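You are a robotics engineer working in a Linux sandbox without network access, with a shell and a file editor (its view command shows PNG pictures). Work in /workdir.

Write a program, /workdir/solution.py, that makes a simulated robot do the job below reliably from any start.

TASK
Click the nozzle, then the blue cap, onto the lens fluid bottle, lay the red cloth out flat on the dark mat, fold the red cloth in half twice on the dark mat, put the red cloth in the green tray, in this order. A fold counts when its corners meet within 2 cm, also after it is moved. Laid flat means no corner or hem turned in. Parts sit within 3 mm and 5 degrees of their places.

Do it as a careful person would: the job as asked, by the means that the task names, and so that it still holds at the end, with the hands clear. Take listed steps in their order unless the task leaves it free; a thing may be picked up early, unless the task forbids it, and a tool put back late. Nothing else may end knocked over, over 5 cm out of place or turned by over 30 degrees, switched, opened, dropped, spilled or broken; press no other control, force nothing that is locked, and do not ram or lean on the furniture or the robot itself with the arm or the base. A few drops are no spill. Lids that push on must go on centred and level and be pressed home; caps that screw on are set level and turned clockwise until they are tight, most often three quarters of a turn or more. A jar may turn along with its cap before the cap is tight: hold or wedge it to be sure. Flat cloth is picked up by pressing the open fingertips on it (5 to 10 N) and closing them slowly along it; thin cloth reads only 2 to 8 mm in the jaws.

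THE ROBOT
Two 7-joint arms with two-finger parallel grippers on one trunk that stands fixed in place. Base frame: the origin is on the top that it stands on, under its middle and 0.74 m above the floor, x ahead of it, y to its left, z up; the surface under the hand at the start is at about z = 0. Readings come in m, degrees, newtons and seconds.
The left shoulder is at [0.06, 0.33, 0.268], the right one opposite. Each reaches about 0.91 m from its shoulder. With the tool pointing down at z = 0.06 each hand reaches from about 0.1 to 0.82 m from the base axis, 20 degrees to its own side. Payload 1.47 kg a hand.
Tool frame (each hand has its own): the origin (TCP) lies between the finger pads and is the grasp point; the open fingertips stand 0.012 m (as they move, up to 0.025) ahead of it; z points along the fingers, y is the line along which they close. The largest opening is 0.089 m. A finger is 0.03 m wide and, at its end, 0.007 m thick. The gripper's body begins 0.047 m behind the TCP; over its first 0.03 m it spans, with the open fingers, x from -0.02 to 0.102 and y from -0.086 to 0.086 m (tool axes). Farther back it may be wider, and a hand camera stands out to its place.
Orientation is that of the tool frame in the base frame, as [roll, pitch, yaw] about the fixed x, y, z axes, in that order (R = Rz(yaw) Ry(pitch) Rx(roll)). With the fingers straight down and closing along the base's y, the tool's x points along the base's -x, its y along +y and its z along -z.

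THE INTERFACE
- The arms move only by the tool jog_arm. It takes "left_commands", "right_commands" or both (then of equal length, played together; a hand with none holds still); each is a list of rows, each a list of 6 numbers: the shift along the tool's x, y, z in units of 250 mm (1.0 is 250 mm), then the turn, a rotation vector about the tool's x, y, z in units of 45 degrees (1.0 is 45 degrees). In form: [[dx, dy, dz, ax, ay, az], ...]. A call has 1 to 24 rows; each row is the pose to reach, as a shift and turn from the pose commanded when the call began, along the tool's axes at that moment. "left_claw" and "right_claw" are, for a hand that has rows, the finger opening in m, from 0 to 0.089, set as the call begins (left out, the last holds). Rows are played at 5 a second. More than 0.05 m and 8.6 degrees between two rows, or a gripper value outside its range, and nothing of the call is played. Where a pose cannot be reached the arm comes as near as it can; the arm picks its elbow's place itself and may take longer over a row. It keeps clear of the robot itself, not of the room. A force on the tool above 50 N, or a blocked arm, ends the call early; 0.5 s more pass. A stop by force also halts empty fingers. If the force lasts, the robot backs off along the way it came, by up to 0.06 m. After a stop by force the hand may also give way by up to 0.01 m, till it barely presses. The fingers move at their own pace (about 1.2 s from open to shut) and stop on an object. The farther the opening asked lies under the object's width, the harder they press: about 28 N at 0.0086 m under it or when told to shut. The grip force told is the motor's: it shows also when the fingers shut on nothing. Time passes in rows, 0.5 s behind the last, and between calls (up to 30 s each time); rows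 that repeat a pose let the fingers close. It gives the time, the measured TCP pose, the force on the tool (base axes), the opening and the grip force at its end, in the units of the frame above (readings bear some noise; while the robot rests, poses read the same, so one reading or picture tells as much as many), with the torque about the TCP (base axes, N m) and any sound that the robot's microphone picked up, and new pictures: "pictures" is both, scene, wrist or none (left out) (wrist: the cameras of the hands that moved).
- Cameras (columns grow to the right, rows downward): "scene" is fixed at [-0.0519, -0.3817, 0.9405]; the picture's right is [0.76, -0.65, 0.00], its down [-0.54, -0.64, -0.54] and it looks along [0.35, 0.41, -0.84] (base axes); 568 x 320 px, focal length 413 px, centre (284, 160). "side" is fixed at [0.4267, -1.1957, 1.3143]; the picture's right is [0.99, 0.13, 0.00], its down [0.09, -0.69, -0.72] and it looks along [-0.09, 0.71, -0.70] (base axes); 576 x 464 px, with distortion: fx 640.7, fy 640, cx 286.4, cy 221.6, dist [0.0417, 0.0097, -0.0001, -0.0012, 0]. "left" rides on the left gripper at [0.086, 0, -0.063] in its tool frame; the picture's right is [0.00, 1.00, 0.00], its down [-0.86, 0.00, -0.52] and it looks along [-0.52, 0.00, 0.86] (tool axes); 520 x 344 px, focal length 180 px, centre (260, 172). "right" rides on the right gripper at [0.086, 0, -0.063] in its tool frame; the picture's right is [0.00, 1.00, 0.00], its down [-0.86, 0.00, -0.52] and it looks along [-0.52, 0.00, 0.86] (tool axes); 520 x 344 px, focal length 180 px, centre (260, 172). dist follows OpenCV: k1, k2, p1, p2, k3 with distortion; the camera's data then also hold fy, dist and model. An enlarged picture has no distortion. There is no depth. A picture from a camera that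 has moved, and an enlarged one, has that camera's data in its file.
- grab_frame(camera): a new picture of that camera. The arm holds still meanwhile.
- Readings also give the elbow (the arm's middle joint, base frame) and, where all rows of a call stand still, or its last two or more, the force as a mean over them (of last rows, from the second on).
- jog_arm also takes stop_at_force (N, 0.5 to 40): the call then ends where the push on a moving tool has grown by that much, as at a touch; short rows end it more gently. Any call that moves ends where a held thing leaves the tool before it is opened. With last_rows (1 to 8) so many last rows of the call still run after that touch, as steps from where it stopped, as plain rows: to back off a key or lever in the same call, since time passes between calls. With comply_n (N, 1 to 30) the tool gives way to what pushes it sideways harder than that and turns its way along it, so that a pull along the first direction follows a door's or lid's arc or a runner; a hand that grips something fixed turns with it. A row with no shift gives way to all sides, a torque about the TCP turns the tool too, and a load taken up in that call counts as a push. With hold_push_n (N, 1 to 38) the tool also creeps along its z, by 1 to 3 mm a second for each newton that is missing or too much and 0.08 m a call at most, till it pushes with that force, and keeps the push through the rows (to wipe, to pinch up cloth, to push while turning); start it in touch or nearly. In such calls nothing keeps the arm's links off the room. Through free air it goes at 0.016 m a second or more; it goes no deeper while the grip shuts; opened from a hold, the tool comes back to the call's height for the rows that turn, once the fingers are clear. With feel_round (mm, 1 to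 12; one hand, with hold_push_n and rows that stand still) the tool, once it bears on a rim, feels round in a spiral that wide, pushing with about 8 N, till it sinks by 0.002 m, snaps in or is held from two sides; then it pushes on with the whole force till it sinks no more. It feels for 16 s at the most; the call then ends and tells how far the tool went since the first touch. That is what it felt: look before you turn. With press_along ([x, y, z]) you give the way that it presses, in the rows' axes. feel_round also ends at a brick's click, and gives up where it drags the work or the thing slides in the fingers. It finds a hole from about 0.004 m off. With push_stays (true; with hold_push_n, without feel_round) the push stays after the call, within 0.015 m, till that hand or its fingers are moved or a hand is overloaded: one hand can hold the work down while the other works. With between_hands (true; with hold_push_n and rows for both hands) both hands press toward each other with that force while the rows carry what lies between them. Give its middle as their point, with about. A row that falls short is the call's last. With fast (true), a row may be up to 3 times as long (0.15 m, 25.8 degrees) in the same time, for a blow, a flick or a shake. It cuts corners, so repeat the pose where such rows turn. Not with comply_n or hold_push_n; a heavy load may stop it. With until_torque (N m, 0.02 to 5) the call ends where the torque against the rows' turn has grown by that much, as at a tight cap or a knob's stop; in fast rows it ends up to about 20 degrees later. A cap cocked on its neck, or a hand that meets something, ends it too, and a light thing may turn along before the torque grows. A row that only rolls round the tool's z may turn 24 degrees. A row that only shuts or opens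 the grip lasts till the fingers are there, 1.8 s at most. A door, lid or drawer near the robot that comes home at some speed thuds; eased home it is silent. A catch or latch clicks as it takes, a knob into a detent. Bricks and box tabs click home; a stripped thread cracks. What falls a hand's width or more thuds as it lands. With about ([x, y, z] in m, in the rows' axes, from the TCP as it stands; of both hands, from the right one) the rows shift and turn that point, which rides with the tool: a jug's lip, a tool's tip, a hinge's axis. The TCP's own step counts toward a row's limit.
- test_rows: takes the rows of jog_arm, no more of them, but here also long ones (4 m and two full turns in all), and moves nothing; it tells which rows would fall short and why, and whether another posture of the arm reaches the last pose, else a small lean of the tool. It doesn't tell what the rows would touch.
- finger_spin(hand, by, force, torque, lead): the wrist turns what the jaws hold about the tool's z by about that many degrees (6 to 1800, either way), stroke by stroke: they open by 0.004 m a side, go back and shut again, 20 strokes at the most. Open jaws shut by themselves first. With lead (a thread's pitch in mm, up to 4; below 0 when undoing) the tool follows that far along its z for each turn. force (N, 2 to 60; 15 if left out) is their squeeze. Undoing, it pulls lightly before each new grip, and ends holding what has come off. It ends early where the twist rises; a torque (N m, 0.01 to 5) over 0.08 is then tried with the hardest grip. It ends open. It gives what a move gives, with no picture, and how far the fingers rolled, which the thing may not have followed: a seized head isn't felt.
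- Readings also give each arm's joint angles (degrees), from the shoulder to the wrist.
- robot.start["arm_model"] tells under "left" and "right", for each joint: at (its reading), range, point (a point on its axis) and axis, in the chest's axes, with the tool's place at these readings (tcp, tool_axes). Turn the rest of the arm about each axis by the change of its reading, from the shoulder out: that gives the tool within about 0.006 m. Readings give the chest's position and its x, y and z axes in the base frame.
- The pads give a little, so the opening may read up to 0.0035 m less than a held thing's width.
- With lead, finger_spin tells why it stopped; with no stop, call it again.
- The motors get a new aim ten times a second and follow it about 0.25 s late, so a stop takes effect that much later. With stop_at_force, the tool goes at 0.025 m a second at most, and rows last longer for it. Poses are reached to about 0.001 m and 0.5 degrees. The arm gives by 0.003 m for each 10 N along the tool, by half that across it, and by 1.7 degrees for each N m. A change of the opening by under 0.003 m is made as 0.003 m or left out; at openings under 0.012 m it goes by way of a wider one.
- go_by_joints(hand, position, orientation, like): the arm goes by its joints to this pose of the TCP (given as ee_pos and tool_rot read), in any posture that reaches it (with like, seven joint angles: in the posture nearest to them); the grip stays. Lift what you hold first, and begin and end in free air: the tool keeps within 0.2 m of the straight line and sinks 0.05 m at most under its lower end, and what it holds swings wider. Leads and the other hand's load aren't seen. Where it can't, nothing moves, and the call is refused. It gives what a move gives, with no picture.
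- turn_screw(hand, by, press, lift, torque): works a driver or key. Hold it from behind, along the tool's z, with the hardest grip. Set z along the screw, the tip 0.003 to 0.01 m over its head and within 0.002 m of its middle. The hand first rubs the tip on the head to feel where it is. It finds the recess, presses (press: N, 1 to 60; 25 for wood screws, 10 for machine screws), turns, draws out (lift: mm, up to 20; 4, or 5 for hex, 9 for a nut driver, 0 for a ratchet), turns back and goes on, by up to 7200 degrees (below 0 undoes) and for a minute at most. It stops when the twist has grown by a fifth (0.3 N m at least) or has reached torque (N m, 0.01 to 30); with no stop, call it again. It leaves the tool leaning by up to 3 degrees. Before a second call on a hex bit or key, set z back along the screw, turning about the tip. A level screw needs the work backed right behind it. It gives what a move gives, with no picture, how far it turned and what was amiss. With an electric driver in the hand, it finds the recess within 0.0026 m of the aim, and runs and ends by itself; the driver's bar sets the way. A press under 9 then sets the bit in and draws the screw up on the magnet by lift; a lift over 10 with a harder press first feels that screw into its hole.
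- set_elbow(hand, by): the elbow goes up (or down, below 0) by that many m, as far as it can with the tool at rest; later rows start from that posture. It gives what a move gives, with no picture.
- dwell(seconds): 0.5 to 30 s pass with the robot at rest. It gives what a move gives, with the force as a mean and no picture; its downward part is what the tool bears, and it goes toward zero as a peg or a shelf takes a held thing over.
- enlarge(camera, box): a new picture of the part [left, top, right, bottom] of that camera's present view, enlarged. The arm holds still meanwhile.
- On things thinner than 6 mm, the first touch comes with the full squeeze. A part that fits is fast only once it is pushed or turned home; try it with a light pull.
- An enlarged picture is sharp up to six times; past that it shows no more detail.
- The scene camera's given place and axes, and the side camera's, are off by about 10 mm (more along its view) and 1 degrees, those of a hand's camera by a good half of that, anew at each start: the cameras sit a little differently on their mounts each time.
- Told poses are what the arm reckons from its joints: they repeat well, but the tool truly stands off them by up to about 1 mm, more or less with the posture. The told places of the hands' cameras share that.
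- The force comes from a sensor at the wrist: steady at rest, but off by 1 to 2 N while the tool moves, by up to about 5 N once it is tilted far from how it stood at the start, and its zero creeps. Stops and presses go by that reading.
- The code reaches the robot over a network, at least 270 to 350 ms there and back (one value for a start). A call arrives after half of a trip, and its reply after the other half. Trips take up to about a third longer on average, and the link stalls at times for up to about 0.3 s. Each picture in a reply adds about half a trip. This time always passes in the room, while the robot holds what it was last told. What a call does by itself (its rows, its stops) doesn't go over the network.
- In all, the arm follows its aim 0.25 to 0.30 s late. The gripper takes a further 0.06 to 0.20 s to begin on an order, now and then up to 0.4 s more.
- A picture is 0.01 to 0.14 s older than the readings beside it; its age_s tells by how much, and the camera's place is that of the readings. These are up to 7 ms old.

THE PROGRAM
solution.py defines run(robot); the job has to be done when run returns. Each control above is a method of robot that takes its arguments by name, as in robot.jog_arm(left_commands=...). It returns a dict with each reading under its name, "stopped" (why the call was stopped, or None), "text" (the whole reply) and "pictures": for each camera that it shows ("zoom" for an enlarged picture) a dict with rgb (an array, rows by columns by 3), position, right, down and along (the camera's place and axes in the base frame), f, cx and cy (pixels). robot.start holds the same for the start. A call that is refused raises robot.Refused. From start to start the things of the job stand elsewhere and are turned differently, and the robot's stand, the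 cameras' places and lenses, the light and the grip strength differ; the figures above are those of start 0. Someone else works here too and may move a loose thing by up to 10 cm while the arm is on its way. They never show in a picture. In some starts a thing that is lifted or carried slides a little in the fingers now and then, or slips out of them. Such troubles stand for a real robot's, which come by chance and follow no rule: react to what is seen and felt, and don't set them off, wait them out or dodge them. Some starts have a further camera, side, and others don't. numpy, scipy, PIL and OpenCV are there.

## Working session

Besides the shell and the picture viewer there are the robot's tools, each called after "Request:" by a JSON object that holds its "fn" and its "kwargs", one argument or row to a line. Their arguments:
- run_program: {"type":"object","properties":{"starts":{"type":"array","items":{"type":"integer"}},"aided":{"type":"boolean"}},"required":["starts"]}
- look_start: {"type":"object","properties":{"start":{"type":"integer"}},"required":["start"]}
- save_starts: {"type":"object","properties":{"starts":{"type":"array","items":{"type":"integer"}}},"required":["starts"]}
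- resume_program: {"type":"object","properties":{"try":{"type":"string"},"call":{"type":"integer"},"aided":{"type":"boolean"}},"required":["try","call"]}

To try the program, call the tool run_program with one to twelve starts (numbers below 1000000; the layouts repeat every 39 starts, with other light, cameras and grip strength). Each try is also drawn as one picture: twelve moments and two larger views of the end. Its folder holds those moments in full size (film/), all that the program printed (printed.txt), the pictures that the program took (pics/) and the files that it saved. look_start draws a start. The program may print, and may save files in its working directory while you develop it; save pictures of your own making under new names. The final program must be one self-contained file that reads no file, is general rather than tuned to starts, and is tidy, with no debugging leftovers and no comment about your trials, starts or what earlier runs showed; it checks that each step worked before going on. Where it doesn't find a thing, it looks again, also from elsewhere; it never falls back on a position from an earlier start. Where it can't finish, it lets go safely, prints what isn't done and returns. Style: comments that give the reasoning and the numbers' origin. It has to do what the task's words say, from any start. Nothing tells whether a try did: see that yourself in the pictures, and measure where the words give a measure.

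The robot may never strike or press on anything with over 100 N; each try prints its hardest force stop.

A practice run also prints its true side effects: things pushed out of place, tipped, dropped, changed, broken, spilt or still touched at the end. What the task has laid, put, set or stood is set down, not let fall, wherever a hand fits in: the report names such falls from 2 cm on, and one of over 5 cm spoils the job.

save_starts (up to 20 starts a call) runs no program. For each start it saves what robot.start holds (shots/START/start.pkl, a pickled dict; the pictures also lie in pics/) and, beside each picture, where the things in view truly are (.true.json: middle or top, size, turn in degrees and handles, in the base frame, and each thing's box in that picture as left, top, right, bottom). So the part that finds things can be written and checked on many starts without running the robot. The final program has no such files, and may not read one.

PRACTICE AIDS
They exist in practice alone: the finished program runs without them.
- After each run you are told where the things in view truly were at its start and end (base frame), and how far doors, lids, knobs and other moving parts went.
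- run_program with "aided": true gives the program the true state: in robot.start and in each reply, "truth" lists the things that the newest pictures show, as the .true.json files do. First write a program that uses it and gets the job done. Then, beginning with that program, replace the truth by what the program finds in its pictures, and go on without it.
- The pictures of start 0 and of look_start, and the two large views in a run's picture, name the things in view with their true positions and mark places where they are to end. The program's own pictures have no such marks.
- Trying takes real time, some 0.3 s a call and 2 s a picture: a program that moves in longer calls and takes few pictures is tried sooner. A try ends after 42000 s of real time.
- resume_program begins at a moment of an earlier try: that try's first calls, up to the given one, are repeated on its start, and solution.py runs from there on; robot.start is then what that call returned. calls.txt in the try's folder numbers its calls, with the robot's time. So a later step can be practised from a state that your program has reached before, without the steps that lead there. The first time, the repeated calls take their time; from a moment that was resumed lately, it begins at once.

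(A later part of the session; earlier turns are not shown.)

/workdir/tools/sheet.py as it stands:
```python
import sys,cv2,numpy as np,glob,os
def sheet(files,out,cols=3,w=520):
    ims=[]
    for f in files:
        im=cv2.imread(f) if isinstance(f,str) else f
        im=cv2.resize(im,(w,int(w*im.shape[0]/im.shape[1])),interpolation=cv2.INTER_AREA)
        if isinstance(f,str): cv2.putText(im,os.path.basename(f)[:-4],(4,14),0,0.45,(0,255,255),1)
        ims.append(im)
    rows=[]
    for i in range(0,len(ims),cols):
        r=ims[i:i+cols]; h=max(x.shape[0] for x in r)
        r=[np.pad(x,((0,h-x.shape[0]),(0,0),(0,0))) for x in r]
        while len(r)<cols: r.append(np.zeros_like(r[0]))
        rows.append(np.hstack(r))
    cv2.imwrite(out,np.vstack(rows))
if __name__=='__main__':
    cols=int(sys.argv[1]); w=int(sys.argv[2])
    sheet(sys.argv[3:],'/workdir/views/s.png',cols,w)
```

```bash
cd /workdir; cat dev/clothsee.py dev/motion.py dev/hooks.py dev/r22.py dev/r23.py dev/r25.py dev/r26.py dev/res2.py
```

```text
SIDE = 0.29     # the cloth is a square of this side
DIAGONAL = SIDE * np.sqrt(2)


class Tip:
    """A point where the cloth's outline turns outward sharply."""

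    def __init__(self, shape, index):
        line, count = shape.line, len(shape.line)
        self.index = index
        fits = []
        for way in (1, -1):
            arm = line[(index + way * np.arange(3, 15)) % count]
            middle = arm.mean(axis=0)
            axis = np.linalg.svd(arm - middle)[2][0]
            fits.append((middle, axis * np.sign(axis @ (arm[-1] - arm[0]))))
        (p, a), (q, b) = fits
        self.arms = (a, b)
        self.angle = float(np.degrees(np.arccos(np.clip(a @ b, -1, 1))))
        self.inward = unit(a + b + 0.01 * left_of(a - b))
        self.xy = line[index]
        apex = p + a * np.linalg.lstsq(np.c_[a, -b], q - p, rcond=None)[0][0]
        if dist(apex, self.xy) < 0.005:
            self.xy = apex
        # The odds of a true corner lying flat fall with the sheen and with the angle's distance from
        # a right one (a logistic fit on tips whose kind was known).
        odds = np.exp(-2.7 - min(abs(self.angle - 88), 40) / 19) / (self.sheen(shape) + 0.005)
        self.chance = odds / (1 + odds)

    def sheen(self, shape):
        """How pale the rim is near the tip: a fold shines where it turns down, a hem doesn't."""
        near = (self.index + np.arange(-14, 15)) % len(shape.line)
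        inward = np.array([unit(left_of(shape.line[(k + 2) % len(shape.line)] - shape.line[k - 2])) for k in near])
        # Cuts across the outline, from 4 mm outside to 10 mm inside.
        rgb = shape.plan.sample(shape.line[near, None] + np.linspace(-0.004, 0.01, 15)[:, None] * inward[:, None]) + 1
        pale = rgb[..., 1:].mean(axis=-1)
        rim = pale[:, 3:10].max(axis=1) - np.maximum(pale[:, 0], pale[:, -3:].mean(axis=1))
        body = (pale / rgb[..., 0])[:, 7:]
        return np.maximum(rim, 0).mean() / np.median(rgb[:, -4:, 0]) + np.clip(body - np.percentile(body, 20), 0, 1).mean()


class Shape:
    """The cloth as one picture shows it from above."""

    def __init__(self, plan, mask):
        self.plan, self.mask = plan, mask
        self.area = mask.sum() * plan.step ** 2
        self.middle = plan.place(np.argwhere(mask).mean(axis=0)[::-1])
        raw = ndimage.gaussian_filter1d(plan.place(outline(mask)), 1.2, axis=0, mode="wrap")
        if cv2.contourArea(raw.astype(np.float32), oriented=True) < 0:
            raw = raw[::-1]
        raw = np.vstack([raw, raw[:1]])
        run = np.r_[0, np.cumsum(np.linalg.norm(np.diff(raw, axis=0), axis=1))]
        # The outline runs counterclockwise with a point every 2 mm.
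        self.line = np.stack([np.interp(np.arange(0, run[-1], 0.002), run, raw[:, k]) for k in (0, 1)], axis=1)
        ahead, behind = np.roll(self.line, -7, axis=0) - self.line, self.line - np.roll(self.line, 7, axis=0)
        turn = np.degrees(np.arctan2(behind[:, 0] * ahead[:, 1] - behind[:, 1] * ahead[:, 0],
                                     np.sum(behind * ahead, axis=1)))
        peaks = (turn > 35) & (turn == ndimage.maximum_filter1d(turn, 15, mode="wrap"))
        self.tips = [Tip(self, index) for index in np.flatnonzero(peaks)]
        self.whole = not (cv2.dilate(mask.astype(np.uint8), disc(4)) & ~plan.seen).any()
        self.corners = self.fit_corners()
        self.sides = np.linalg.norm(np.roll(self.corners, -1, axis=0) - self.corners, axis=1)
        self.missing = np.array([-self.depth(corner) for corner in self.corners])
        outermost = self.line[np.argmax(self.line @ (self.corners - self.middle).T, axis=0)]
        self.diagonals = np.linalg.norm(outermost[:2] - outermost[2:], axis=1)
        self.hems = np.linalg.norm(np.roll(outermost, -1, axis=0) - outermost, axis=1)
        self.box = np.sort(Rectangle.around(self.line).size)

    def fit_corners(self):
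        """Counterclockwise corners of the four straight lines that follow the outline best."""
        box = Rectangle.around(self.line).corners()
        corners = box
        for _ in range(2):
            along = np.roll(corners, -1, axis=0) - corners
            length = np.maximum(np.linalg.norm(along, axis=1), 1e-6)
            offset = self.line[:, None] - corners
            share = np.sum(offset * along, axis=2) / length ** 2
            away = np.abs(offset[..., 0] * along[:, 1] - offset[..., 1] * along[:, 0]) / length
            fits = []
            for side in range(4):
                points = self.line[(away.argmin(axis=1) == side) & (np.abs(share[:, side] - 0.5) < 0.4)]
                if len(points) < 10:
                    return box
                fits.append(cv2.fitLine((points * 1000).astype(np.float32), cv2.DIST_HUBER, 1.0, 0.01, 0.01)[:, 0])
            corners = np.array([(a[2:] + a[:2] * np.linalg.lstsq(np.c_[a[:2], -b[:2]], b[2:] - a[2:], rcond=None)[0][0])
                                for a, b in zip(np.roll(fits, 1, axis=0), fits)], float) / 1000
            if np.abs(corners - box).max() > 0.05:
                return box
        return corners

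    def is_doubled(self):
        """Whether this is, roughly, the cloth folded once."""
        return 0.11 < self.box[0] < 0.19 and 0.25 < self.box[1] < 0.33 and self.area > 0.8 * self.box.prod()

    def is_strip(self):
        """Whether the cloth is folded once, neatly. Corners 2 cm apart make the strip 1 cm wider or longer."""
        return 0.143 < self.box[0] < 0.1545 and 0.29 < self.box[1] < 0.3065

    def is_packet(self):
        """Whether the cloth is folded twice, neatly. A layer that is 2 cm off sticks out or leaves a corner bare."""
        return 0.1465 < self.box[0] and self.box[1] < 0.157 and self.missing.max() < 0.0085

    def follow(self, tip, way):
        """Indices of the outline's points from a tip on, counterclockwise (way 1) or clockwise (-1)."""
        return (tip.index + way * np.arange(150)) % len(self.line)

    def straight_run(self, tip, way):
        """How far from a tip the outline stays within 8 mm of a straight line."""
        points = self.line[self.follow(tip, way)] - tip.xy
        bent = (k for k in range(10, 150) if np.abs(points[:k] @ left_of(unit(points[k]))).max() > 0.008)
        return float(np.linalg.norm(points[next(bent, -1)]))

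    def lane(self, side, share):
        """The ends of a line right across the cloth, from the opposite side to a place along this one."""
        a, b, c, d = np.roll(self.corners, -side, axis=0)
        return d + (c - d) * share, a + (b - a) * share

    def span(self, start, end):
        """How far from `start` toward `end` the cloth begins and ends, in a band 4 mm wide."""
        way, offsets = unit(end - start), self.line - start
        runs = (offsets @ way)[np.abs(offsets @ left_of(way)) < 0.002]
        return (runs.min(), runs.max()) if len(runs) else (0.0, 0.0)

    def roughness(self, start, end):
        """How much the cloth's shading varies along a line; ridges and loose hems raise it."""
        light = np.log(self.plan.sample(np.linspace(start, end, 30)[None])[0, :, 0] + 5)
        return float(np.abs(np.diff(ndimage.gaussian_filter1d(light, 1))).sum())

    def depth(self, xy):
        """How far inside the outline a point lies (below 0: outside)."""
        return cv2.pointPolygonTest((self.line * 1000).astype(np.float32), tuple(np.asarray(xy) * 1000.0), True) / 1000


def find_cloth(picture, mat, around, reach, step=0.001, z=0.002):
    """The largest red patch near a place, or None. Other clothes lie left of the mat and don't count."""
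    plan = Plan(picture, np.asarray(around) - reach, np.asarray(around) + reach, step, z)
    rgb = cv2.GaussianBlur(plan.rgb, (0, 0), 0.7)
    red = redness(rgb) * plan.seen
    patches = blobs(cv2.morphologyEx((red > 0.2).astype(np.uint8), cv2.MORPH_OPEN, disc(2)))
    core = next((patch for patch in itertools.islice(patches, 3)
                 if np.all(plan.place(np.argwhere(patch).mean(axis=0)[::-1]) < mat.middle + 0.28)), None)
    if core is None or core.sum() * step ** 2 < 0.004:
        return None
    mask = red > 0.5 * np.median(red[core])
    # Where the cloth slopes away from the camera it shines pale pink, while the table is yellowish.
    r, g, b = np.moveaxis(rgb, -1, 0)
    pink = (r - g - np.abs(g - b) > 0.06 * r) & (g > 1.2 * np.median(g[core])) & plan.seen
    mask |= pink & (ndimage.distance_transform_edt(~mask) * step < 0.008)
    mask = cv2.morphologyEx(mask.astype(np.uint8), cv2.MORPH_CLOSE, disc(2))
    return Shape(plan, ndimage.binary_fill_holes(next(m for m in blobs(mask) if (m & core).any())))
import collections
import itertools
import re

import cv2
import numpy as np
from scipy import ndimage, optimize
from scipy.spatial.transform import Rotation

HANDS = ("left", "right")
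OTHER = {"left": "right", "right": "left"}
SHOULDER = {"left": np.array([0.06, 0.33, 0.268]), "right": np.array([0.06, -0.33, 0.268])}
ROW_TIME = 0.2      # rows are played at 5 a second
MAX_ROWS = 24       # rows in one call
OPEN = 0.089        # largest opening of the jaws


class Failed(Exception):
    """A step did not work; the message says which."""


class Setback(Exception):
    """A move on the cloth went amiss; the hands are free again, and it can be tried anew."""


def unit(v):
    v = np.asarray(v, float)
    return v / max(np.linalg.norm(v), 1e-12)


def dist(a, b):
    return float(np.linalg.norm(np.subtract(a, b)))


def azimuth(v):
    return float(np.degrees(np.arctan2(v[1], v[0])))


def heading(degrees):
    return np.array([np.cos(np.radians(degrees)), np.sin(np.radians(degrees))])


def left_of(v):
    return np.array([-v[1], v[0]])


def wrap(degrees, period=360.0):
    return (degrees + period / 2) % period - period / 2


class Pose:
    """A pose of the tool: the TCP, the azimuth of the camera's side (yaw), and a lean.

    The yaw is not wrapped, so it also says which way round the wrist has to turn. The lean is a
    level vector, in degrees, toward which the fingers point away from straight down.
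    """

    def __init__(self, xy, z, yaw, lean=(0.0, 0.0)):
        self.p = np.array([xy[0], xy[1], z], float)
        self.yaw = float(yaw)
        self.lean = np.array(lean, float)

    @property
    def xy(self):
        return self.p[:2]

    @property
    def z(self):
        return self.p[2]

    @property
    def R(self):
        tip = Rotation.from_rotvec([self.lean[1], -self.lean[0], 0.0], degrees=True)
        return (tip * Rotation.from_euler("xyz", [180, 0, self.yaw], degrees=True)).as_matrix()

    @staticmethod
    def from_matrix(p, R, yaw_near):
        lean = unit(R[:2, 2]) * np.degrees(np.arccos(np.clip(-R[2, 2], -1, 1)))
        upright = Rotation.from_rotvec([-lean[1], lean[0], 0.0], degrees=True).as_matrix() @ R
        return Pose(p, p[2], yaw_near + wrap(azimuth(upright[:, 0]) - yaw_near), lean)

    def but(self, xy=None, z=None, yaw=None, lean=None):
        return Pose(self.xy if xy is None else xy, self.z if z is None else z,
                    self.yaw if yaw is None else yaw, self.lean if lean is None else lean)

    def toward(self, other, t):
        p = self.p + (other.p - self.p) * t
        return Pose(p, p[2], self.yaw + (other.yaw - self.yaw) * t,
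                    self.lean + (other.lean - self.lean) * t)


def arm_azimuth(hand, xy):
    return azimuth(np.asarray(xy)[:2] - SHOULDER[hand][:2])


def arm_radius(hand, xy):
    return dist(np.asarray(xy)[:2], SHOULDER[hand][:2])


def wrist_yaw(hand, xy, yaw, period=360.0):
    """The equal of this yaw that leaves the last joint nearest the middle of its range."""
    middle = arm_azimuth(hand, xy)
    return middle + wrap(yaw - middle, period)


def stretch(hand, pose):
    """Distance from shoulder to wrist centre (arm model: 0.247 m up the tool, 0.076 m inward)."""
    along = pose.R[:, 2]
    flange = pose.p - 0.247 * along - SHOULDER[hand]
    return float(np.linalg.norm(flange - 0.076 * unit(flange - along * (flange @ along))))


def within_reach(hand, pose):
    """The pose, leant outward or inward as far as the arm needs.

    By the arm model the wrist can be 0.135 to 0.649 m from the shoulder; these limits leave some bend.
    """
    outward = heading(arm_azimuth(hand, pose.xy)) * (1 if stretch(hand, pose) > 0.4 else -1)
    for lean in range(0, 70, 2):
        leant = pose.but(lean=pose.lean + outward * lean)
        if 0.155 < stretch(hand, leant) < 0.62:
            break
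    return leant


class Arms:
    """The robot's two arms, moved in base coordinates."""

    def __init__(self, robot):
        self.robot = robot
        self.reading = robot.start
        self.aim = {hand: self.measured(hand) for hand in HANDS}
        self.pushed = set()
        self.snaps = 0

    def note(self, reply):
        if "left_ee_pos" in reply:
            self.reading = reply
            self.snaps += reply["text"].count("snap")
        return reply

    def measured(self, hand):
        p = np.array(self.reading[hand + "_ee_pos"], float)
        R = Rotation.from_euler("xyz", self.reading[hand + "_tool_rot"], degrees=True).as_matrix()
        # The last joint tells which turn the wrist is on; the two arms are mirror images.
        joint = self.reading[hand + "_joint angles"][6]
        return Pose.from_matrix(p, R, arm_azimuth(hand, p) + (joint if hand == "left" else -joint))

    def opening(self, hand):
        return self.reading[hand + "_grip_width"]

    def force(self, hand):
        return np.array(self.reading[hand + "_contact_force"], float)

    def rows(self, hand, poses):
        p, R = self.aim[hand].p, self.aim[hand].R
        return [[*map(float, R.T @ (pose.p - p) / 0.25),
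                 *map(float, Rotation.from_matrix(R.T @ pose.R).as_rotvec(degrees=True) / 45)]
                for pose in poses]

    def play(self, paths, claw=None, **options):
        """Play equally long lists of poses, one a row. True if they were all reached."""
        first = 0
        while first < len(next(iter(paths.values()))):
            call = dict(options)
            for hand, path in paths.items():
                call[hand + "_commands"] = self.rows(hand, path[first:first + MAX_ROWS])
                if claw is not None and first == 0:
                    call[hand + "_claw"] = float(claw)
            reply = self.note(self.robot.jog_arm(**call))
            cut = bool(reply["stopped"]) or "out of reach" in reply["text"]
            for hand, path in paths.items():
                # A held push leaves the commanded pose deeper than the tool, by an untold amount;
                # the two agree again once the tool has been moved into free air.
                last = path[first:first + MAX_ROWS][-1]
                if "hold_push_n" in options:
                    self.pushed.add(hand)
                    last = self.measured(hand)
                elif hand in self.pushed and last.z > self.aim[hand].z + 0.01:
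                    self.pushed.remove(hand)
                    last = self.measured(hand)
< truncated lines 334-411 >
...in ((0,1),(1,2),(2,3),(3,0),(0,2),(1,3))],[(tp.k,round(tp.angle)) for tp in sh.tips],'hems',(sh.hems*1000).round())
    DATA.append(dict(tag=tag,n=COUNT[0],pic=pic.data,mount=b.mounts[hand],truth=t,mid=sh.middle))
    im=np.ascontiguousarray(np.clip(sh.plan.rgb,0,255).astype(np.uint8)[::-1,:,::-1]); w=V; w.im=im; w.plan=sh.plan; w.name=f'v_{COUNT[0]:02d}{tag}.jpg'; sh.C=C
    for q in C: x,y=sh.plan.cell(q[:2]).astype(int); cv2.circle(im,(x,len(im)-1-y),3,(0,255,255),-1)
    cv2.putText(im,'%.2f'%(t['lies_open'] or sh.area/.296**2),(420,40),0,1.1,(255,255,255),2); cv2.imwrite(w.name,im)
    if tag=='flat' and b.reading['time']>UNTIL: raise Failed('time')
def mark(w,pts,note=''):
    w=V
    for p in pts: x,y=w.plan.cell(p).astype(int); cv2.circle(w.im,(x,len(w.im)-1-y),8,(255,255,0),2)
    cv2.putText(w.im,note,(10,505),0,1.1,(255,255,255),2); cv2.imwrite(w.name,w.im)
def sort_corners(w,sh,poses):
    if not aided(w.bench): return
    u=heading(bearing(poses)); e=-left_of(u); C=sh.C[:,:2]-midpoint(poses)
    if width(poses)>0.2: ORDER[0]=ORDER[2]=sorted(range(4),key=lambda k:(C[k]@u<0,C[k]@e<0)); ORDER[1]=1   # frontL backL frontR backR
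    else: bottom=(ORDER[2][0],ORDER[2][2]); ORDER[0]=sorted(range(4),key=lambda k:(C[k]@e<0,(k not in bottom)==(C[k]@e>0))); ORDER[1]=2
    LOG('OFF before',ORDER[1],'e',(C[ORDER[0]]@e*1000).round().astype(int).tolist(),'u',(C[ORDER[0]]@u*1000).round().astype(int).tolist())
def offsets(w,tag,way):
    b=w.bench
    if not aided(b): return
    b.note(b.robot.grab_frame(camera='scene')); t=b.robot.truth['red cloth']; C=np.array(t['own_corners'])[ORDER[0]]; P=C[:,:2]-(b.aim['right'].xy if tag[0]=='c' else midpoint(b.aim))
    sp=spread_of(C) if ORDER[1]==2 else max(dist(C[0],C[1]),dist(C[2],C[3]))
    LOG('OFF',tag,ORDER[1],'e',(P@way*1000).round().astype(int).tolist(),'u',(P@left_of(way)*1000).round().astype(int).tolist(),'z',(C[:,2]*1000).round().astype(int).tolist(),'top',t['top_z'],'spread',round(sp*1000))
def peek(w,tag,hand='right'):
    b=w.bench
    if not aided(b): return
    pic=b.picture(hand); pose=b.measured(hand)
    box=pose.p+np.array(list(itertools.product((0.015,),(-0.055,0.055),(-0.012,0.075))))@pose.R.T
    z=b.close_up(hand,pic,box,0); PEEK[0]+=1; cv2.imwrite(f'p_{PEEK[0]:03d}_{tag}.jpg',z.rgb[:,:,::-1])
    DATA.append(dict(tag='peek_'+tag,n=PEEK[0],pic=z.data,mount=b.mounts[hand],truth=b.robot.truth['red cloth'],pose=(pose.p,pose.R)))
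SEEDS={}; ASSEMBLE=False; AGAIN_UNTIL=0; UNTIL=1e9
BARE=((0,0,0.0035),(0.013,0.013,0.004),(0.04,0.013,0.004),(0.04,0.021,0.005))
AGAIN_UNTIL=800; UNTIL=960
RESUME='051_start10'
def shot(w,tag,hand,pts=None):
    b=w.bench; pic=b.picture(hand); z=pic if pts is None else b.close_up(hand,pic,pts,0); PEEK[0]+=1; cv2.imwrite(f'p_{PEEK[0]:03d}_{tag}.jpg',z.rgb[:,:,::-1])
    DATA.append(dict(tag='shot_'+tag,n=PEEK[0],pic=z.data,mount=b.mounts[hand],truth=b.robot.truth.get('red cloth'),aim={k:(p.p,p.yaw,p.lean) for k,p in b.aim.items()}))
def fixed(w,tag,P,cam='scene',zoom=3):
    b=w.bench
    if cam not in b.robot.start['pictures'] and cam!='scene': return
    pic=snap(b,cam,P,zoom); PEEK[0]+=1; cv2.imwrite(f'p_{PEEK[0]:03d}_{tag}.jpg',pic['rgb'][:,:,::-1])
def where(w,tag,A,way):
    b=w.bench; b.note(b.robot.grab_frame(camera='scene')); C=np.array(b.robot.truth['red cloth']['own_corners'])[ORDER[0]]; P=(C-A)*1000
    LOG('WH',tag,'w',(P[:,:2]@way).round().astype(int).tolist(),'n',(P[:,:2]@-left_of(way)).round().astype(int).tolist(),'z',P[:,2].round().astype(int).tolist(),'spread',round(1000*spread_of(C)))
def box_at(p,r): return p+np.array(list(itertools.product((-r,r),repeat=3)))
def experiment(fo,closed,s):
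    b=fo.bench; shape=fo.view(tag='strip'); hem,edge=fo.strip_line(shape,closed); across=unit(edge-hem)
    C=shape.C[:,:2]-edge; e=-left_of(across); ORDER[0]=sorted(range(4),key=lambda k:(C[k]@e<0,(shape.C[k,2] if C[k]@e<0 else -shape.C[k,2]))); ORDER[1]=2
    H={'right':astride('right',edge-across*(s['ov']-0.015),azimuth(across))}
    fo.hover(H); fo.set_on(H,RIDGE); fo.raise_ridge(H,7,3); fo.shut(H)
    ridge=s.get('ridge',100); w=heading(ridge); top=Pose((0.40,b.room.mat.middle[1]-0.12),0.37,ridge); A=top.p-(0,0,FINGERTIP)
    b.move({'right':[b.aim['right'].but(z=0.25,lean=(0,0)),top]},speed=0.12,rest=3); where(fo,'cone',A,w)
    E=A-(0,0,0.133); beta=s.get('beta',80)
    wait=Pose(E[:2]+w*0.16,E[2]+0.03,ridge,-w*beta)
    b.go('left',Pose(wait.xy+w*0.08,0.28,ridge)); b.move({'left':wait},rest=1); LOG('MARGIN',b.room.margin(b.aim))
    shot(fo,'above','right',box_at(E,0.06)); shot(fo,'front','left',box_at(E+(0,0,0.02),0.09)); fixed(fo,'scene',E)
    if s.get('side'):
        for d in (-80,80):
            b.move({'right':top.but(yaw=ridge+d)},rest=3); shot(fo,'side','left',box_at(E+(0,0,0.02),0.09))
        b.move({'right':top},rest=3)
    catch=Pose(E[:2]+w*(0.007+s['du']),E[2]+s['dz'],ridge,-w*beta)
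    b.move({'left':catch},speed=0.1,rest=1); shot(fo,'at','right',box_at(E,0.06))
    b.stay(['left'],claw=0.0); b.stay(['left'],2); LOG('CAUGHT',b.opening('left'),b.opening('right'),b.room.margin(b.aim)); where(fo,'caught',A,w); shot(fo,'caught','right',box_at(E,0.06))
    rel=catch.p-A; r0=np.array([rel[:2]@w,rel[2]]); steps=[]
    for t in np.linspace(0,1,7)[1:]:
        a=np.radians(90*t); q=np.array([r0[0]*np.cos(a)-r0[1]*np.sin(a),r0[0]*np.sin(a)+r0[1]*np.cos(a)]); z=A[2]-0.10*t
        steps.append({'right':tipped(top,w*s['leanH']*t,z),'left':Pose(A[:2]+w*q[0],z+q[1],ridge,-w*beta*(1-t))})
    LOG('MARGINS',[round(1000*b.room.margin(st)) for st in steps])
    b.move({h:[st[h] for st in steps] for h in HANDS},speed=0.1,turn=30,rest=4); A=A-(0,0,0.10)
    where(fo,'level',A,w); fixed(fo,'scene',A+(0,0.06,-0.07)); shot(fo,'level','left',box_at(A+(*w*0.1,-0.08),0.07))
    end=np.array([0.47,b.room.mat.middle[1]-0.05]); fo.trail=[]
    fo.lay_fold(steps[-1],ridge,end,0.012,s.get('tilt',35))
    shape=fo.view(tag='packet'); result(fo,shape,'packet')
BARE=()
def corners(b): b.note(b.robot.grab_frame(camera='scene')); return np.array(b.robot.truth['red cloth']['own_corners'])[ORDER[0]]
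def one_try(fo,poses,op,push,steps=3):
    b=fo.bench; e=heading(bearing(poses)-90); C0=corners(b)
    for h in HANDS: b.touch(h,poses[h])
    b.stay(HANDS,3,hold_push_n=push); fo.draw_in(poses,push,steps,op); b.stay(HANDS,claw=0.0)
    b.move({h:p.but(z=0.045) for h,p in poses.items()},speed=0.1,rest=1); C=corners(b); w=[b.opening(h) for h in HANDS]
    d=((C-C0)[:,:2]@e*1000*np.array([-1,-1,1,1])).round().astype(int).tolist(); o=(C0[:,:2]@e*1000)
    LOG('TRY op %.0f push %.0f w %.0f %.0f g %.0f'%(op*1000,push,w[0]*1e4,w[1]*1e4,b.reading['right_grasp_force']),'drawn',d,'before %.0f %.0f'%(o[1]-o[0],o[3]-o[2]),'mid %.1f %.1f'%(((C0[0,:2]+C0[3,:2])/2-poses['right'].xy)@e*1000,((C0[1,:2]+C0[2,:2])/2-poses['right'].xy)@e*1000))
    return w
def let_out(fo,poses,op):
    b=fo.bench
    b.move({h:p.but(z=FINGERTIP+0.006) for h,p in poses.items()},speed=0.1); b.stay(HANDS,2,hold_push_n=5)
    b.stay(HANDS,4,hold_push_n=5,claw=0.047); b.move({h:p.but(z=0.04) for h,p in poses.items()},speed=0.1); b.stay(HANDS,2,claw=op)
def wh(fo,tag,front):
    C=corners(fo.bench); P=(C-C[0])*1000
    LOG('WH',tag,'long',(P[1:,:2]@-front).round().astype(int).tolist(),'u',(P[1:,:2]@-left_of(front)).round().astype(int).tolist(),'z',(C[:,2]*1000).round().astype(int).tolist(),'spread',round(1000*spread_of(C)))
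def jog(fo,shape,back,side,gapped,op=0.06,z=0.0):
    """back: direction from the open edge to the closed one; side: toward the corners along the edge"""
    b=fo.bench; L=shape.line; k=fo.closed_side(shape,back); a,c=shape.lane(k,0.5); back=unit(c-a); side=left_of(back)*np.sign(left_of(back)@side)
    s0=(shape.corners@side).max()-0.016-op/2; near=np.abs(L@side-s0)<op/2+0.01; hi,lo=(L[near]@back).max(),(L[near]@back).min()
    far='left' if back[1]>0 else 'right'; push=OTHER[far]; best=[]
    for lean in (2,6,10,14):
        P={far:astride(far,side*s0+back*(hi+0.017),azimuth(back),-back*lean*(far=='left')),push:astride(push,side*s0+back*(hi-gapped-0.015),azimuth(-back),back*lean*(push=='left'))}
        best.append((min(fo.grip_room(P),0.008)-lean/4000,P))
    room,P=max(best,key=lambda o:o[0]); start={far:P[far].but(xy=P[far].xy+back*0.004),push:P[push].but(xy=P[push].xy-back*(hi-gapped-lo+0.007))}
    LOG('WH jog room %.3f length %.0f'%(room,1000*(hi-lo))); mark(fo,[p.xy for p in start.values()],'jog')
    fo.hover(start); fo.set_on(start,op,0.004)
    b.move({h:P[h].but(z=b.aim[h].z+z) for h in HANDS},speed=0.03,rest=2); wh(fo,'pushed',fo.front); fixed(fo,'pushed',np.array([*shape.middle,0]),zoom=3); peek(fo,'pushed',push)
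    b.move({h:start[h].but(z=b.aim[h].z+0.002) for h in HANDS},speed=0.05); fo.withdraw(HANDS); wh(fo,'after',fo.front)
def experiment(fo,closed,s):
    b=fo.bench; shape=fo.view(tag='strip'); V.now['bare']=(0,0,0.028)
    room,poses=fo.strip_grips(shape,closed,s.get('ov',0.028)); plan=next(filter(None,(fo.plan_packet(poses,t) for t in (40,25,15,0))),None)
    ORDER[2]=sorted(range(4),key=lambda k:((shape.C[k,:2]-midpoint(poses))@heading(bearing(poses)-90)<0,shape.C[k,2])); sort_corners(fo,shape,poses)
    fo.hover(poses); b.move({h:p.but(z=0.04) for h,p in poses.items()},claw=RIDGE,rest=2)
    for k in range(s['n']):
        w=one_try(fo,poses,RIDGE,7)
        if s['lo']<=w[1]<=s['hi'] and 0.0008<w[0]<0.006: break
        let_out(fo,poses,RIDGE)
    else: return
    fo.trail=[]; fo.carry([carried(poses,midpoint(poses),0.085)],speed=0.08,rest=1); front=fo.front=fo.lay_fold(poses,*plan)
    shape=fo.view(tag='packet'); result(fo,shape,'packet'); wh(fo,'packet',front); LOG('WH call',b.robot.n)
    for kind,g in s['jogs']:
        jog(fo,shape,*((front,-left_of(front)) if kind=='e' else (left_of(front),-front)),g); shape=fo.view(tag='packet'); result(fo,shape,'packet')
def probe(fo,shape,front,depths,hand='left',F=5):
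    b=fo.bench; k=fo.closed_side(shape,front); a,c=shape.lane(k,0.5); e=-unit(c-a); u=left_of(e); u=u*np.sign(u@-left_of(front))
    near=shape.line[(shape.line-shape.middle)@(e+u)>0.10]; tip=e*(near@e).max()+u*(near@u).max(); d=unit(e+u)
    C=corners(b); LOG('WH corners in',[(round(1000*(tip-q[:2])@e),round(1000*(tip-q[:2])@u)) for q in C])
    at=lambda c: by_fingertips(hand,tip-d*(c/1414-0.007),azimuth(d)+90).but(yaw=wrist_yaw(hand,tip,azimuth(d)+90,180))
    fo.hover({hand:at(depths[0])}); b.move({hand:at(depths[0]).but(z=0.045)},claw=0.0,rest=3); out=[]
    for c in depths:
        b.move({hand:at(c).but(z=0.04)},speed=0.08,rest=1); b.touch(hand,at(c)); b.stay([hand],4,hold_push_n=F); z=b.measured(hand).z; f=b.force(hand)[2]
        b.stay([hand],4,hold_push_n=2.5*F); out.append((c,round(z*1000,1),round(f,1),round(b.measured(hand).z*1000,1),round(b.force(hand)[2],1)))
        b.shift([hand],up=0.016,speed=0.08)
    LOG('WH probe',out); fo.withdraw([hand])
def scoop2(fo,poses,outs,op,push,thick=0.018):
    b=fo.bench; shut={h:p.but(xy=p.xy-outs*(op-0.0055)/2) for h,p in poses.items()}
    fo.hover(poses); fo.set_on(poses,op,thick); b.stay(poses,3,hold_push_n=push)
    for share in (0.33,0.67,1.0): b.move({h:p.toward(shut[h],share).but(z=b.aim[h].z) for h,p in poses.items()},rest=1,hold_push_n=push,claw=op-share*(op-0.0055))
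    fo.shut(poses); return shut
def edge_grips(fo,shape,front,depth,op,tilt=0):
    k=fo.closed_side(shape,front); ends=[]; n=shape.sides[k]
    for share in (1-0.016/n,0.016/n):
        a,c=shape.lane(k,share); ends.append(a+unit(c-a)*shape.span(a,c)[1])
    along=unit(ends[0]-ends[1]); out=-left_of(along); options=[]
    for lean,f1,f2 in np.ndindex(6,2,2):
        poses={'left':astride('left',ends[0]+out*(op/2-depth),azimuth(along)+180*f1,-along*(2+4*lean)*(n<0.2)-out*tilt),'right':astride('right',ends[1]+out*(op/2-depth),azimuth(along)+180*f2,-out*tilt)}
        room=fo.grip_room(poses); options.append((min(room,0.008)-lean/1000+f2/2000-f1/2000,room,poses))
    _,room,poses=max(options,key=lambda o:o[0]); LOG('WH edge room %.3f'%room); return poses,out
def relay(fo,shape,front,depth,op,push,tilt):
    poses,out=edge_grips(fo,shape,front,depth,op,tilt); shut=scoop2(fo,poses,out,op,push); b=fo.bench; LOG('WH relay w',b.opening('left'),b.opening('right'))
    shut={h:p.but(lean=p.lean+out*tilt) for h,p in shut.items()}
    plan=next(filter(None,(fo.plan_packet(shut,t) for t in (40,25,15,0))),None)
    fo.carry([carried(shut,midpoint(shut)-out*0.04,0.10)],speed=0.08); return fo.lay_fold(shut,*plan)
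def experiment(fo,closed,s):
    b=fo.bench; shape=fo.view(tag='strip'); V.now['bare']=(0,0,0.028)
    room,poses=fo.strip_grips(shape,closed,s.get('ov',0.028)); plan=next(filter(None,(fo.plan_packet(poses,t) for t in (40,25,15,0))),None)
    ORDER[2]=sorted(range(4),key=lambda k:((shape.C[k,:2]-midpoint(poses))@heading(bearing(poses)-90)<0,shape.C[k,2])); sort_corners(fo,shape,poses)
    fo.hover(poses); b.move({h:p.but(z=0.04) for h,p in poses.items()},claw=RIDGE,rest=2)
    for k in range(s['n']):
        w=one_try(fo,poses,RIDGE,7)
        if s['lo']<=w[1]<=s['hi'] and 0.0008<w[0]<0.006: break
        let_out(fo,poses,RIDGE)
    else: return
    fo.trail=[]; fo.carry([carried(poses,midpoint(poses),0.085)],speed=0.08,rest=1); front=fo.front=fo.lay_fold(poses,*plan)
    shape=fo.view(tag='packet'); result(fo,shape,'packet'); wh(fo,'packet',front); LOG('WH call',b.robot.n)
    probe(fo,shape,front,(-20,8,14,20,26,40,60))
    for a in s['relays']:
        front=relay(fo,shape,front,*a); shape=fo.view(tag='packet'); result(fo,shape,'packet'); wh(fo,'packet',front)
import glob,os,re
def resume(robot):
    run='/workdir/runs/'+RESUME; log=open(run+'/log.txt').read()
    b=Bench(Spy(robot)); r=b.room
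    l=[l for l in log.split('\n') if l.startswith('CALIB')][-1]; b.mounts=eval(l[l.index('{'):],{'array':np.array}); mid=np.array(re.findall(r'\[([^\]]*)\]',l)[0].split(),float); r.mat=Rectangle(mid,0,(.45,.5))
    l=[l for l in log.split('\n') if l.startswith('TRAY')][0]; r.tray=Rectangle(np.array(re.findall(r'\[([^\]]*)\]',l)[0].split(),float),float(l.split(']')[1].split()[0]),(.222,.222))
    b.note(b.robot.grab_frame(camera='scene')); T=b.robot.truth; s=int(run.split('start')[-1])%39
    for f in glob.glob(f'/workdir/shots/{s}/pics/*.true.json'):
        for q in json.load(open(f))['things']: T.setdefault(q['name'],q)
    r.things['bottle']=np.array(T['lens fluid bottle']['centre'][:2]); r.things['cloth']=np.array(T['red cloth']['centre'][:2])
    b.parking['left']=Pose((0.26,max(0.48,mid[1]+0.36)),0.28,10); V.seed=0
    f=[l for l in log.split('\n') if l.startswith('FOLD1')]
    return b,heading(float(f[0].split()[1])-90)
def pop():
    L=[l for l in open('/workdir/queue.txt') if l.strip()]; open('/workdir/queue.txt','w').writelines(L[1:]); return eval('dict(%s)'%L[0]),L[0].strip()
def run(robot):
    b,closed=resume(robot); spec,text=pop(); LOG('SPEC',text); print(text); fo=Folder(b)
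    try: experiment(fo,closed,spec)
    except Exception: LOG("EXC", traceback.format_exc()); print("BUG")
    finish(b)
```

```bash
cd /workdir; python3 tools/sheet.py 3 500 runs/058_start10/v_01strip.jpg runs/058_start10/v_02packet.jpg runs/058_start10/v_03packet.jpg
```

```text
(no output)
```

View /workdir/views/s.png

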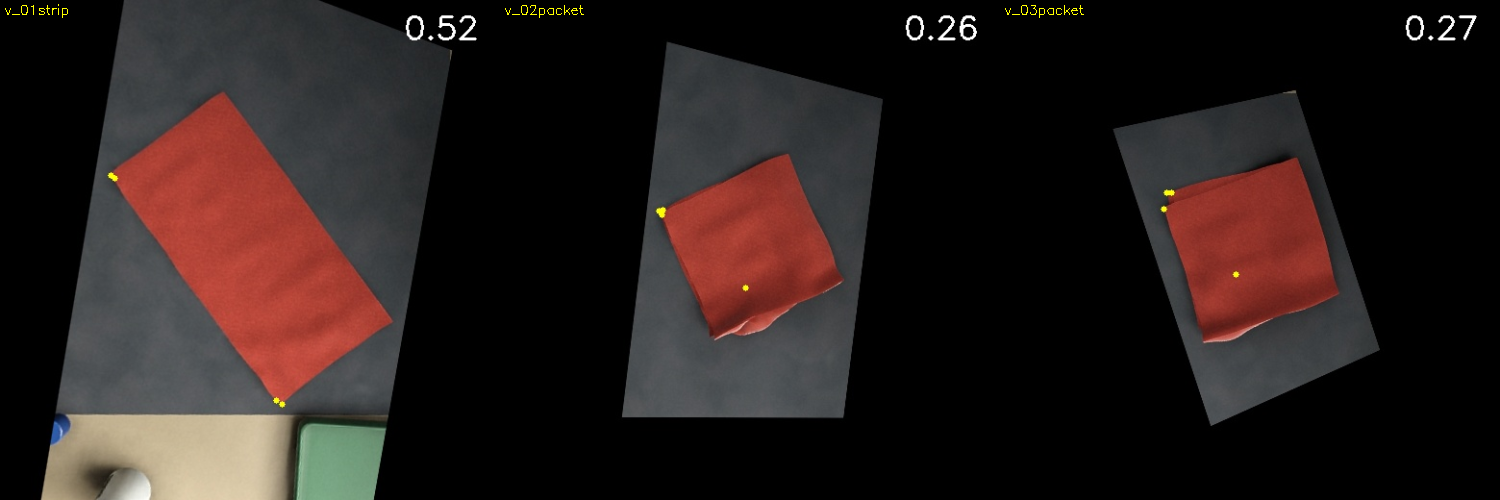

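```bash
cd /workdir; sed -n 85,150p dev/flatten.py; sed -n 178,233p dev/motion.py; cat tools/chk.py; ls runs | sed 's/_start.*//' | sort | uniq -c | tail -22 | tr '\n' ' '
```

```text
                print("Trying again:", setback)
        raise Failed("the cloth would not lie flat")

    def improve(self, shape, slack):
        """Do the one thing that the cloth needs most. False if it lies flat already.

        Creases add up with handling and shorten the cloth, so its measures may fall short by some slack.
        """
        on_mat = self.room.mat.outside(shape.line).max() < 0 < self.room.tray.outside(shape.line).min() - 0.005
        # Turned over, the cloth has the strip that was held lying on its top, and is that much shorter.
        area, side = (0.66, 0.18) if self.turned else (0.8, 0.22)
        lies_open = shape.area > area * SIDE ** 2 and shape.sides.min() > side and shape.missing.max() < 0.05
        if lies_open and not on_mat and self.slide(shape, self.place - shape.middle):
            return True
        if on_mat and lies_open:
            faults = self.faults(shape)
            LOG("FAULTS", [(round(1000 * f[0]), f[1], f[2]) for f in faults if f[0] > 0.008])  #DEV
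            if self.sweep_worst(shape, faults):
                return True
            # Creases shorten a lane a little, but a turned hem costs 5 % of the area and a turned corner 10 mm.
            if max(faults)[0] < 0.015 and shape.missing.max() < 0.012:
                self.pulls += 1
                if self.pulls <= 3 and self.square_up(shape):
                    return True
                if shape.diagonals.min() > DIAGONAL - 0.01 - slack and shape.area > (SIDE - 0.0007 - slack) ** 2 \
                        and shape.hems.min() > SIDE - 0.01 - slack and shape.missing.max() < 0.0095 + slack / 2:
                    return False
        # What sweeping leaves is folded under. A large flap falls open when the cloth hangs; a
        # small one has set, and has to come to the top.
        stuck = shape.area < self.last_area + 0.03 * SIDE ** 2
        self.hang_anew(shape, stuck, on_mat and lies_open and len(self.swept) > 0 and (stuck or shape.missing.max() < 0.025))
        return True

    def hang_anew(self, shape, stuck, turn_over):
        """Spread the cloth by two tips, or if no two can be had, fetch it by one."""
        plans = self.plan_spread(shape, stuck, turn_over, self.last_held)
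        self.swept, self.pulls, self.slides, self.turned = [], 0, [], turn_over
        self.last_held, self.last_area = [], 0.0 if turn_over else shape.area
        for poses, path, way in itertools.islice(plans, 3):
            if self.feasible(poses, path):
                return self.spread(poses, path, way)
        self.fetch(shape)

    def slide(self, shape, by):
        """Drag the open cloth along the mat, pressing on its leading corner. False if that can't be done."""
        if len(self.slides) >= 2 or any(by @ before < 0 for before in self.slides):
            return False
        corner = max(shape.corners, key=lambda corner: corner @ by)
        xy, options = corner + unit(shape.middle - corner) * 0.045, []
        for hand, turn in itertools.product(HANDS, range(0, 360, 45)):
            poses = [by_fingertips(hand, place, arm_azimuth(hand, xy) + turn) for place in (xy, xy + by)]
            room = min(self.grip_room({hand: pose}) for pose in poses)
            room = min(room, self.room.margin({**self.bench.parking, **above({hand: poses[0]})}))
            options.append((min(room, 0.015) - strain({hand: poses[0]}), room, hand, *poses))
        _, room, hand, first, last = max(options, key=lambda option: option[0])
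        LOG("SLIDE room %.3f" % room, hand, xy, by)  #DEV
        if room < 0:
            return False
        self.slides.append(by)
        mark(self, [xy, xy + by], "slide")  #DEV
        self.hover({hand: first})
        self.set_on({hand: first}, 0.012)
        self.bench.stay([hand], 2, hold_push_n=4)
        self.bench.shift([hand], by, speed=0.05, rest=1, hold_push_n=4)
        self.withdraw([hand])
        self.room.things["cloth"] = shape.middle + by
                    last = self.measured(hand)
                elif hand in self.pushed and last.z > self.aim[hand].z + 0.01:
                    self.pushed.remove(hand)
                    last = self.measured(hand)
                self.aim[hand] = self.measured(hand) if cut else last
            # The robot also tells of a lost thing when fingers merely come off one; the grips are checked afterwards.
            lost = re.search(r"row (\d+) [^:]*: the held thing left", reply["text"])
            if lost:
                rest = {hand: path[first + int(lost[1]) - 1:] for hand, path in paths.items()}
                lead = self.paths({hand: path[0] for hand, path in rest.items()}, 0.15, 30)
                return self.play({hand: lead[hand] + rest[hand][1:] for hand in paths}, **options)
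            if cut:
                return False
            first += MAX_ROWS
        return True

    def paths(self, goals, speed, turn):
        """Rows that go through poses (a pose or a list for each hand) in straight lines, the hands in step."""
        paths = {hand: [self.aim[hand]] for hand in goals}
        for leg in zip(*(goal if isinstance(goal, list) else [goal] for goal in goals.values())):
            starts = [path[-1] for path in paths.values()]
            seconds = max(max(dist(a.p, b.p) / speed, (abs(a.yaw - b.yaw) + dist(a.lean, b.lean)) / turn)
                          for a, b in zip(starts, leg))
            count = max(1, int(np.ceil(seconds / ROW_TIME)))
            for path, a, b in zip(paths.values(), starts, leg):
                path += [a.toward(b, step / count) for step in range(1, count + 1)]
        return {hand: path[1:] for hand, path in paths.items()}

    def move(self, goals, speed=0.22, turn=40.0, rest=0, **options):
        """Go through poses at so many m and degrees a second, and rest for so many rows."""
        return self.play({hand: path + path[-1:] * rest for hand, path in self.paths(goals, speed, turn).items()}, **options)

    def can_go(self, goals):
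        """Whether the robot, by its own reckoning, could go through these poses from here."""
        reply = self.robot.test_rows(**{hand + "_commands": self.rows(hand, path) for hand, path in goals.items()})
        LOG("TEST", reply["text"][:230])  #DEV
        return "would fall short" not in reply["text"]

    def swing(self, hand, pose):
        """Go through free air by the joints, to the posture with the elbow straight up.

        Left to themselves over many moves, the elbows wander outward until they meet a wall.
        """
        side = 1 if hand == "right" else -1
        bearing, radius = arm_azimuth(hand, pose.xy), arm_radius(hand, pose.xy)
        # Shoulder, elbow and wrist pitch need only be rough; these hold for a hand held high.
        like = [side * bearing, 170 * (radius - 0.47), 0, 195 - 190 * radius, 0, 75, side * (bearing - pose.yaw)]
        turn = Rotation.from_matrix(pose.R).as_euler("xyz", degrees=True)
        reply = self.note(self.robot.go_by_joints(hand=hand, position=pose.p.tolist(), orientation=turn.tolist(),
                                                  like=[float(angle) for angle in like]))
        self.aim[hand] = self.measured(hand)
        self.pushed.discard(hand)
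        return not reply["stopped"]

    def stay(self, hands, rows=1, **options):
        return self.play({hand: [self.aim[hand]] * rows for hand in hands}, **options)
import sys; runs=sys.argv[1].split(','); tags=sys.argv[2].split(','); sys.argv=['x']; exec(open('/workdir/tools/dry.py').read().split("if __name__")[0])
R=[]
for f in sorted(sum((glob.glob('/workdir/runs/%s*/data.pkl'%r) for r in runs),[])):
  st=int(f.split('start')[1].split('/')[0]); b=Dry(st); prev=None
  for d in pickle.load(open(f,'rb')):
    if 'mid' not in d: continue
    was,prev=prev,d['tag']
    if d['tag'] not in tags or (d['tag'] in('strip','trial') and was!='flat'): continue
    sh=find_cloth(Picture(d['pic'],d['mount']),b.room.mat,d['mid'],0.26,z=0.006 if d['tag']=='tray' else 0.002); C=np.array(d['truth']['own_corners'])
    D=sorted(dist(C[i],C[j]) for i in range(4) for j in range(i))
    strip=d['tag'] in('strip','trial'); sp=D[1] if strip else D[-1]
    s=int(np.argmax(sh.sides)); f_=lambda side,x:round(1000*np.ptp(sh.span(*sh.lane(side%4,x))))
    box=np.sort(Rectangle.around(sh.line).size)*1000
    R.append((sp,'%s %3d %s S%3.0f area %.3f box %3.0f %3.0f'%(f[14:17],st,d['tag'][0],sp*1000,sh.area/SIDE**2,*box),[f_(s,x) for x in ((.04,.5,.96) if strip else (.08,.5,.92))],[f_(s+1,x) for x in (.08,.5,.92)],np.sort(sh.missing*1000).round().astype(int).tolist()[2:],(sh.diagonals*1000).round().astype(int).tolist()))
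for r in sorted(R): print(*[str(x).replace(',','') for x in r[1:]])
     12 037       1 038      12 039       1 040       1 041       1 042       1 043      12 044      12 045      12 046      12 047      12 048      12 049      12 050      12 051       1 052       1 053       1 054       1 055       1 056       1 057       1 058 
```

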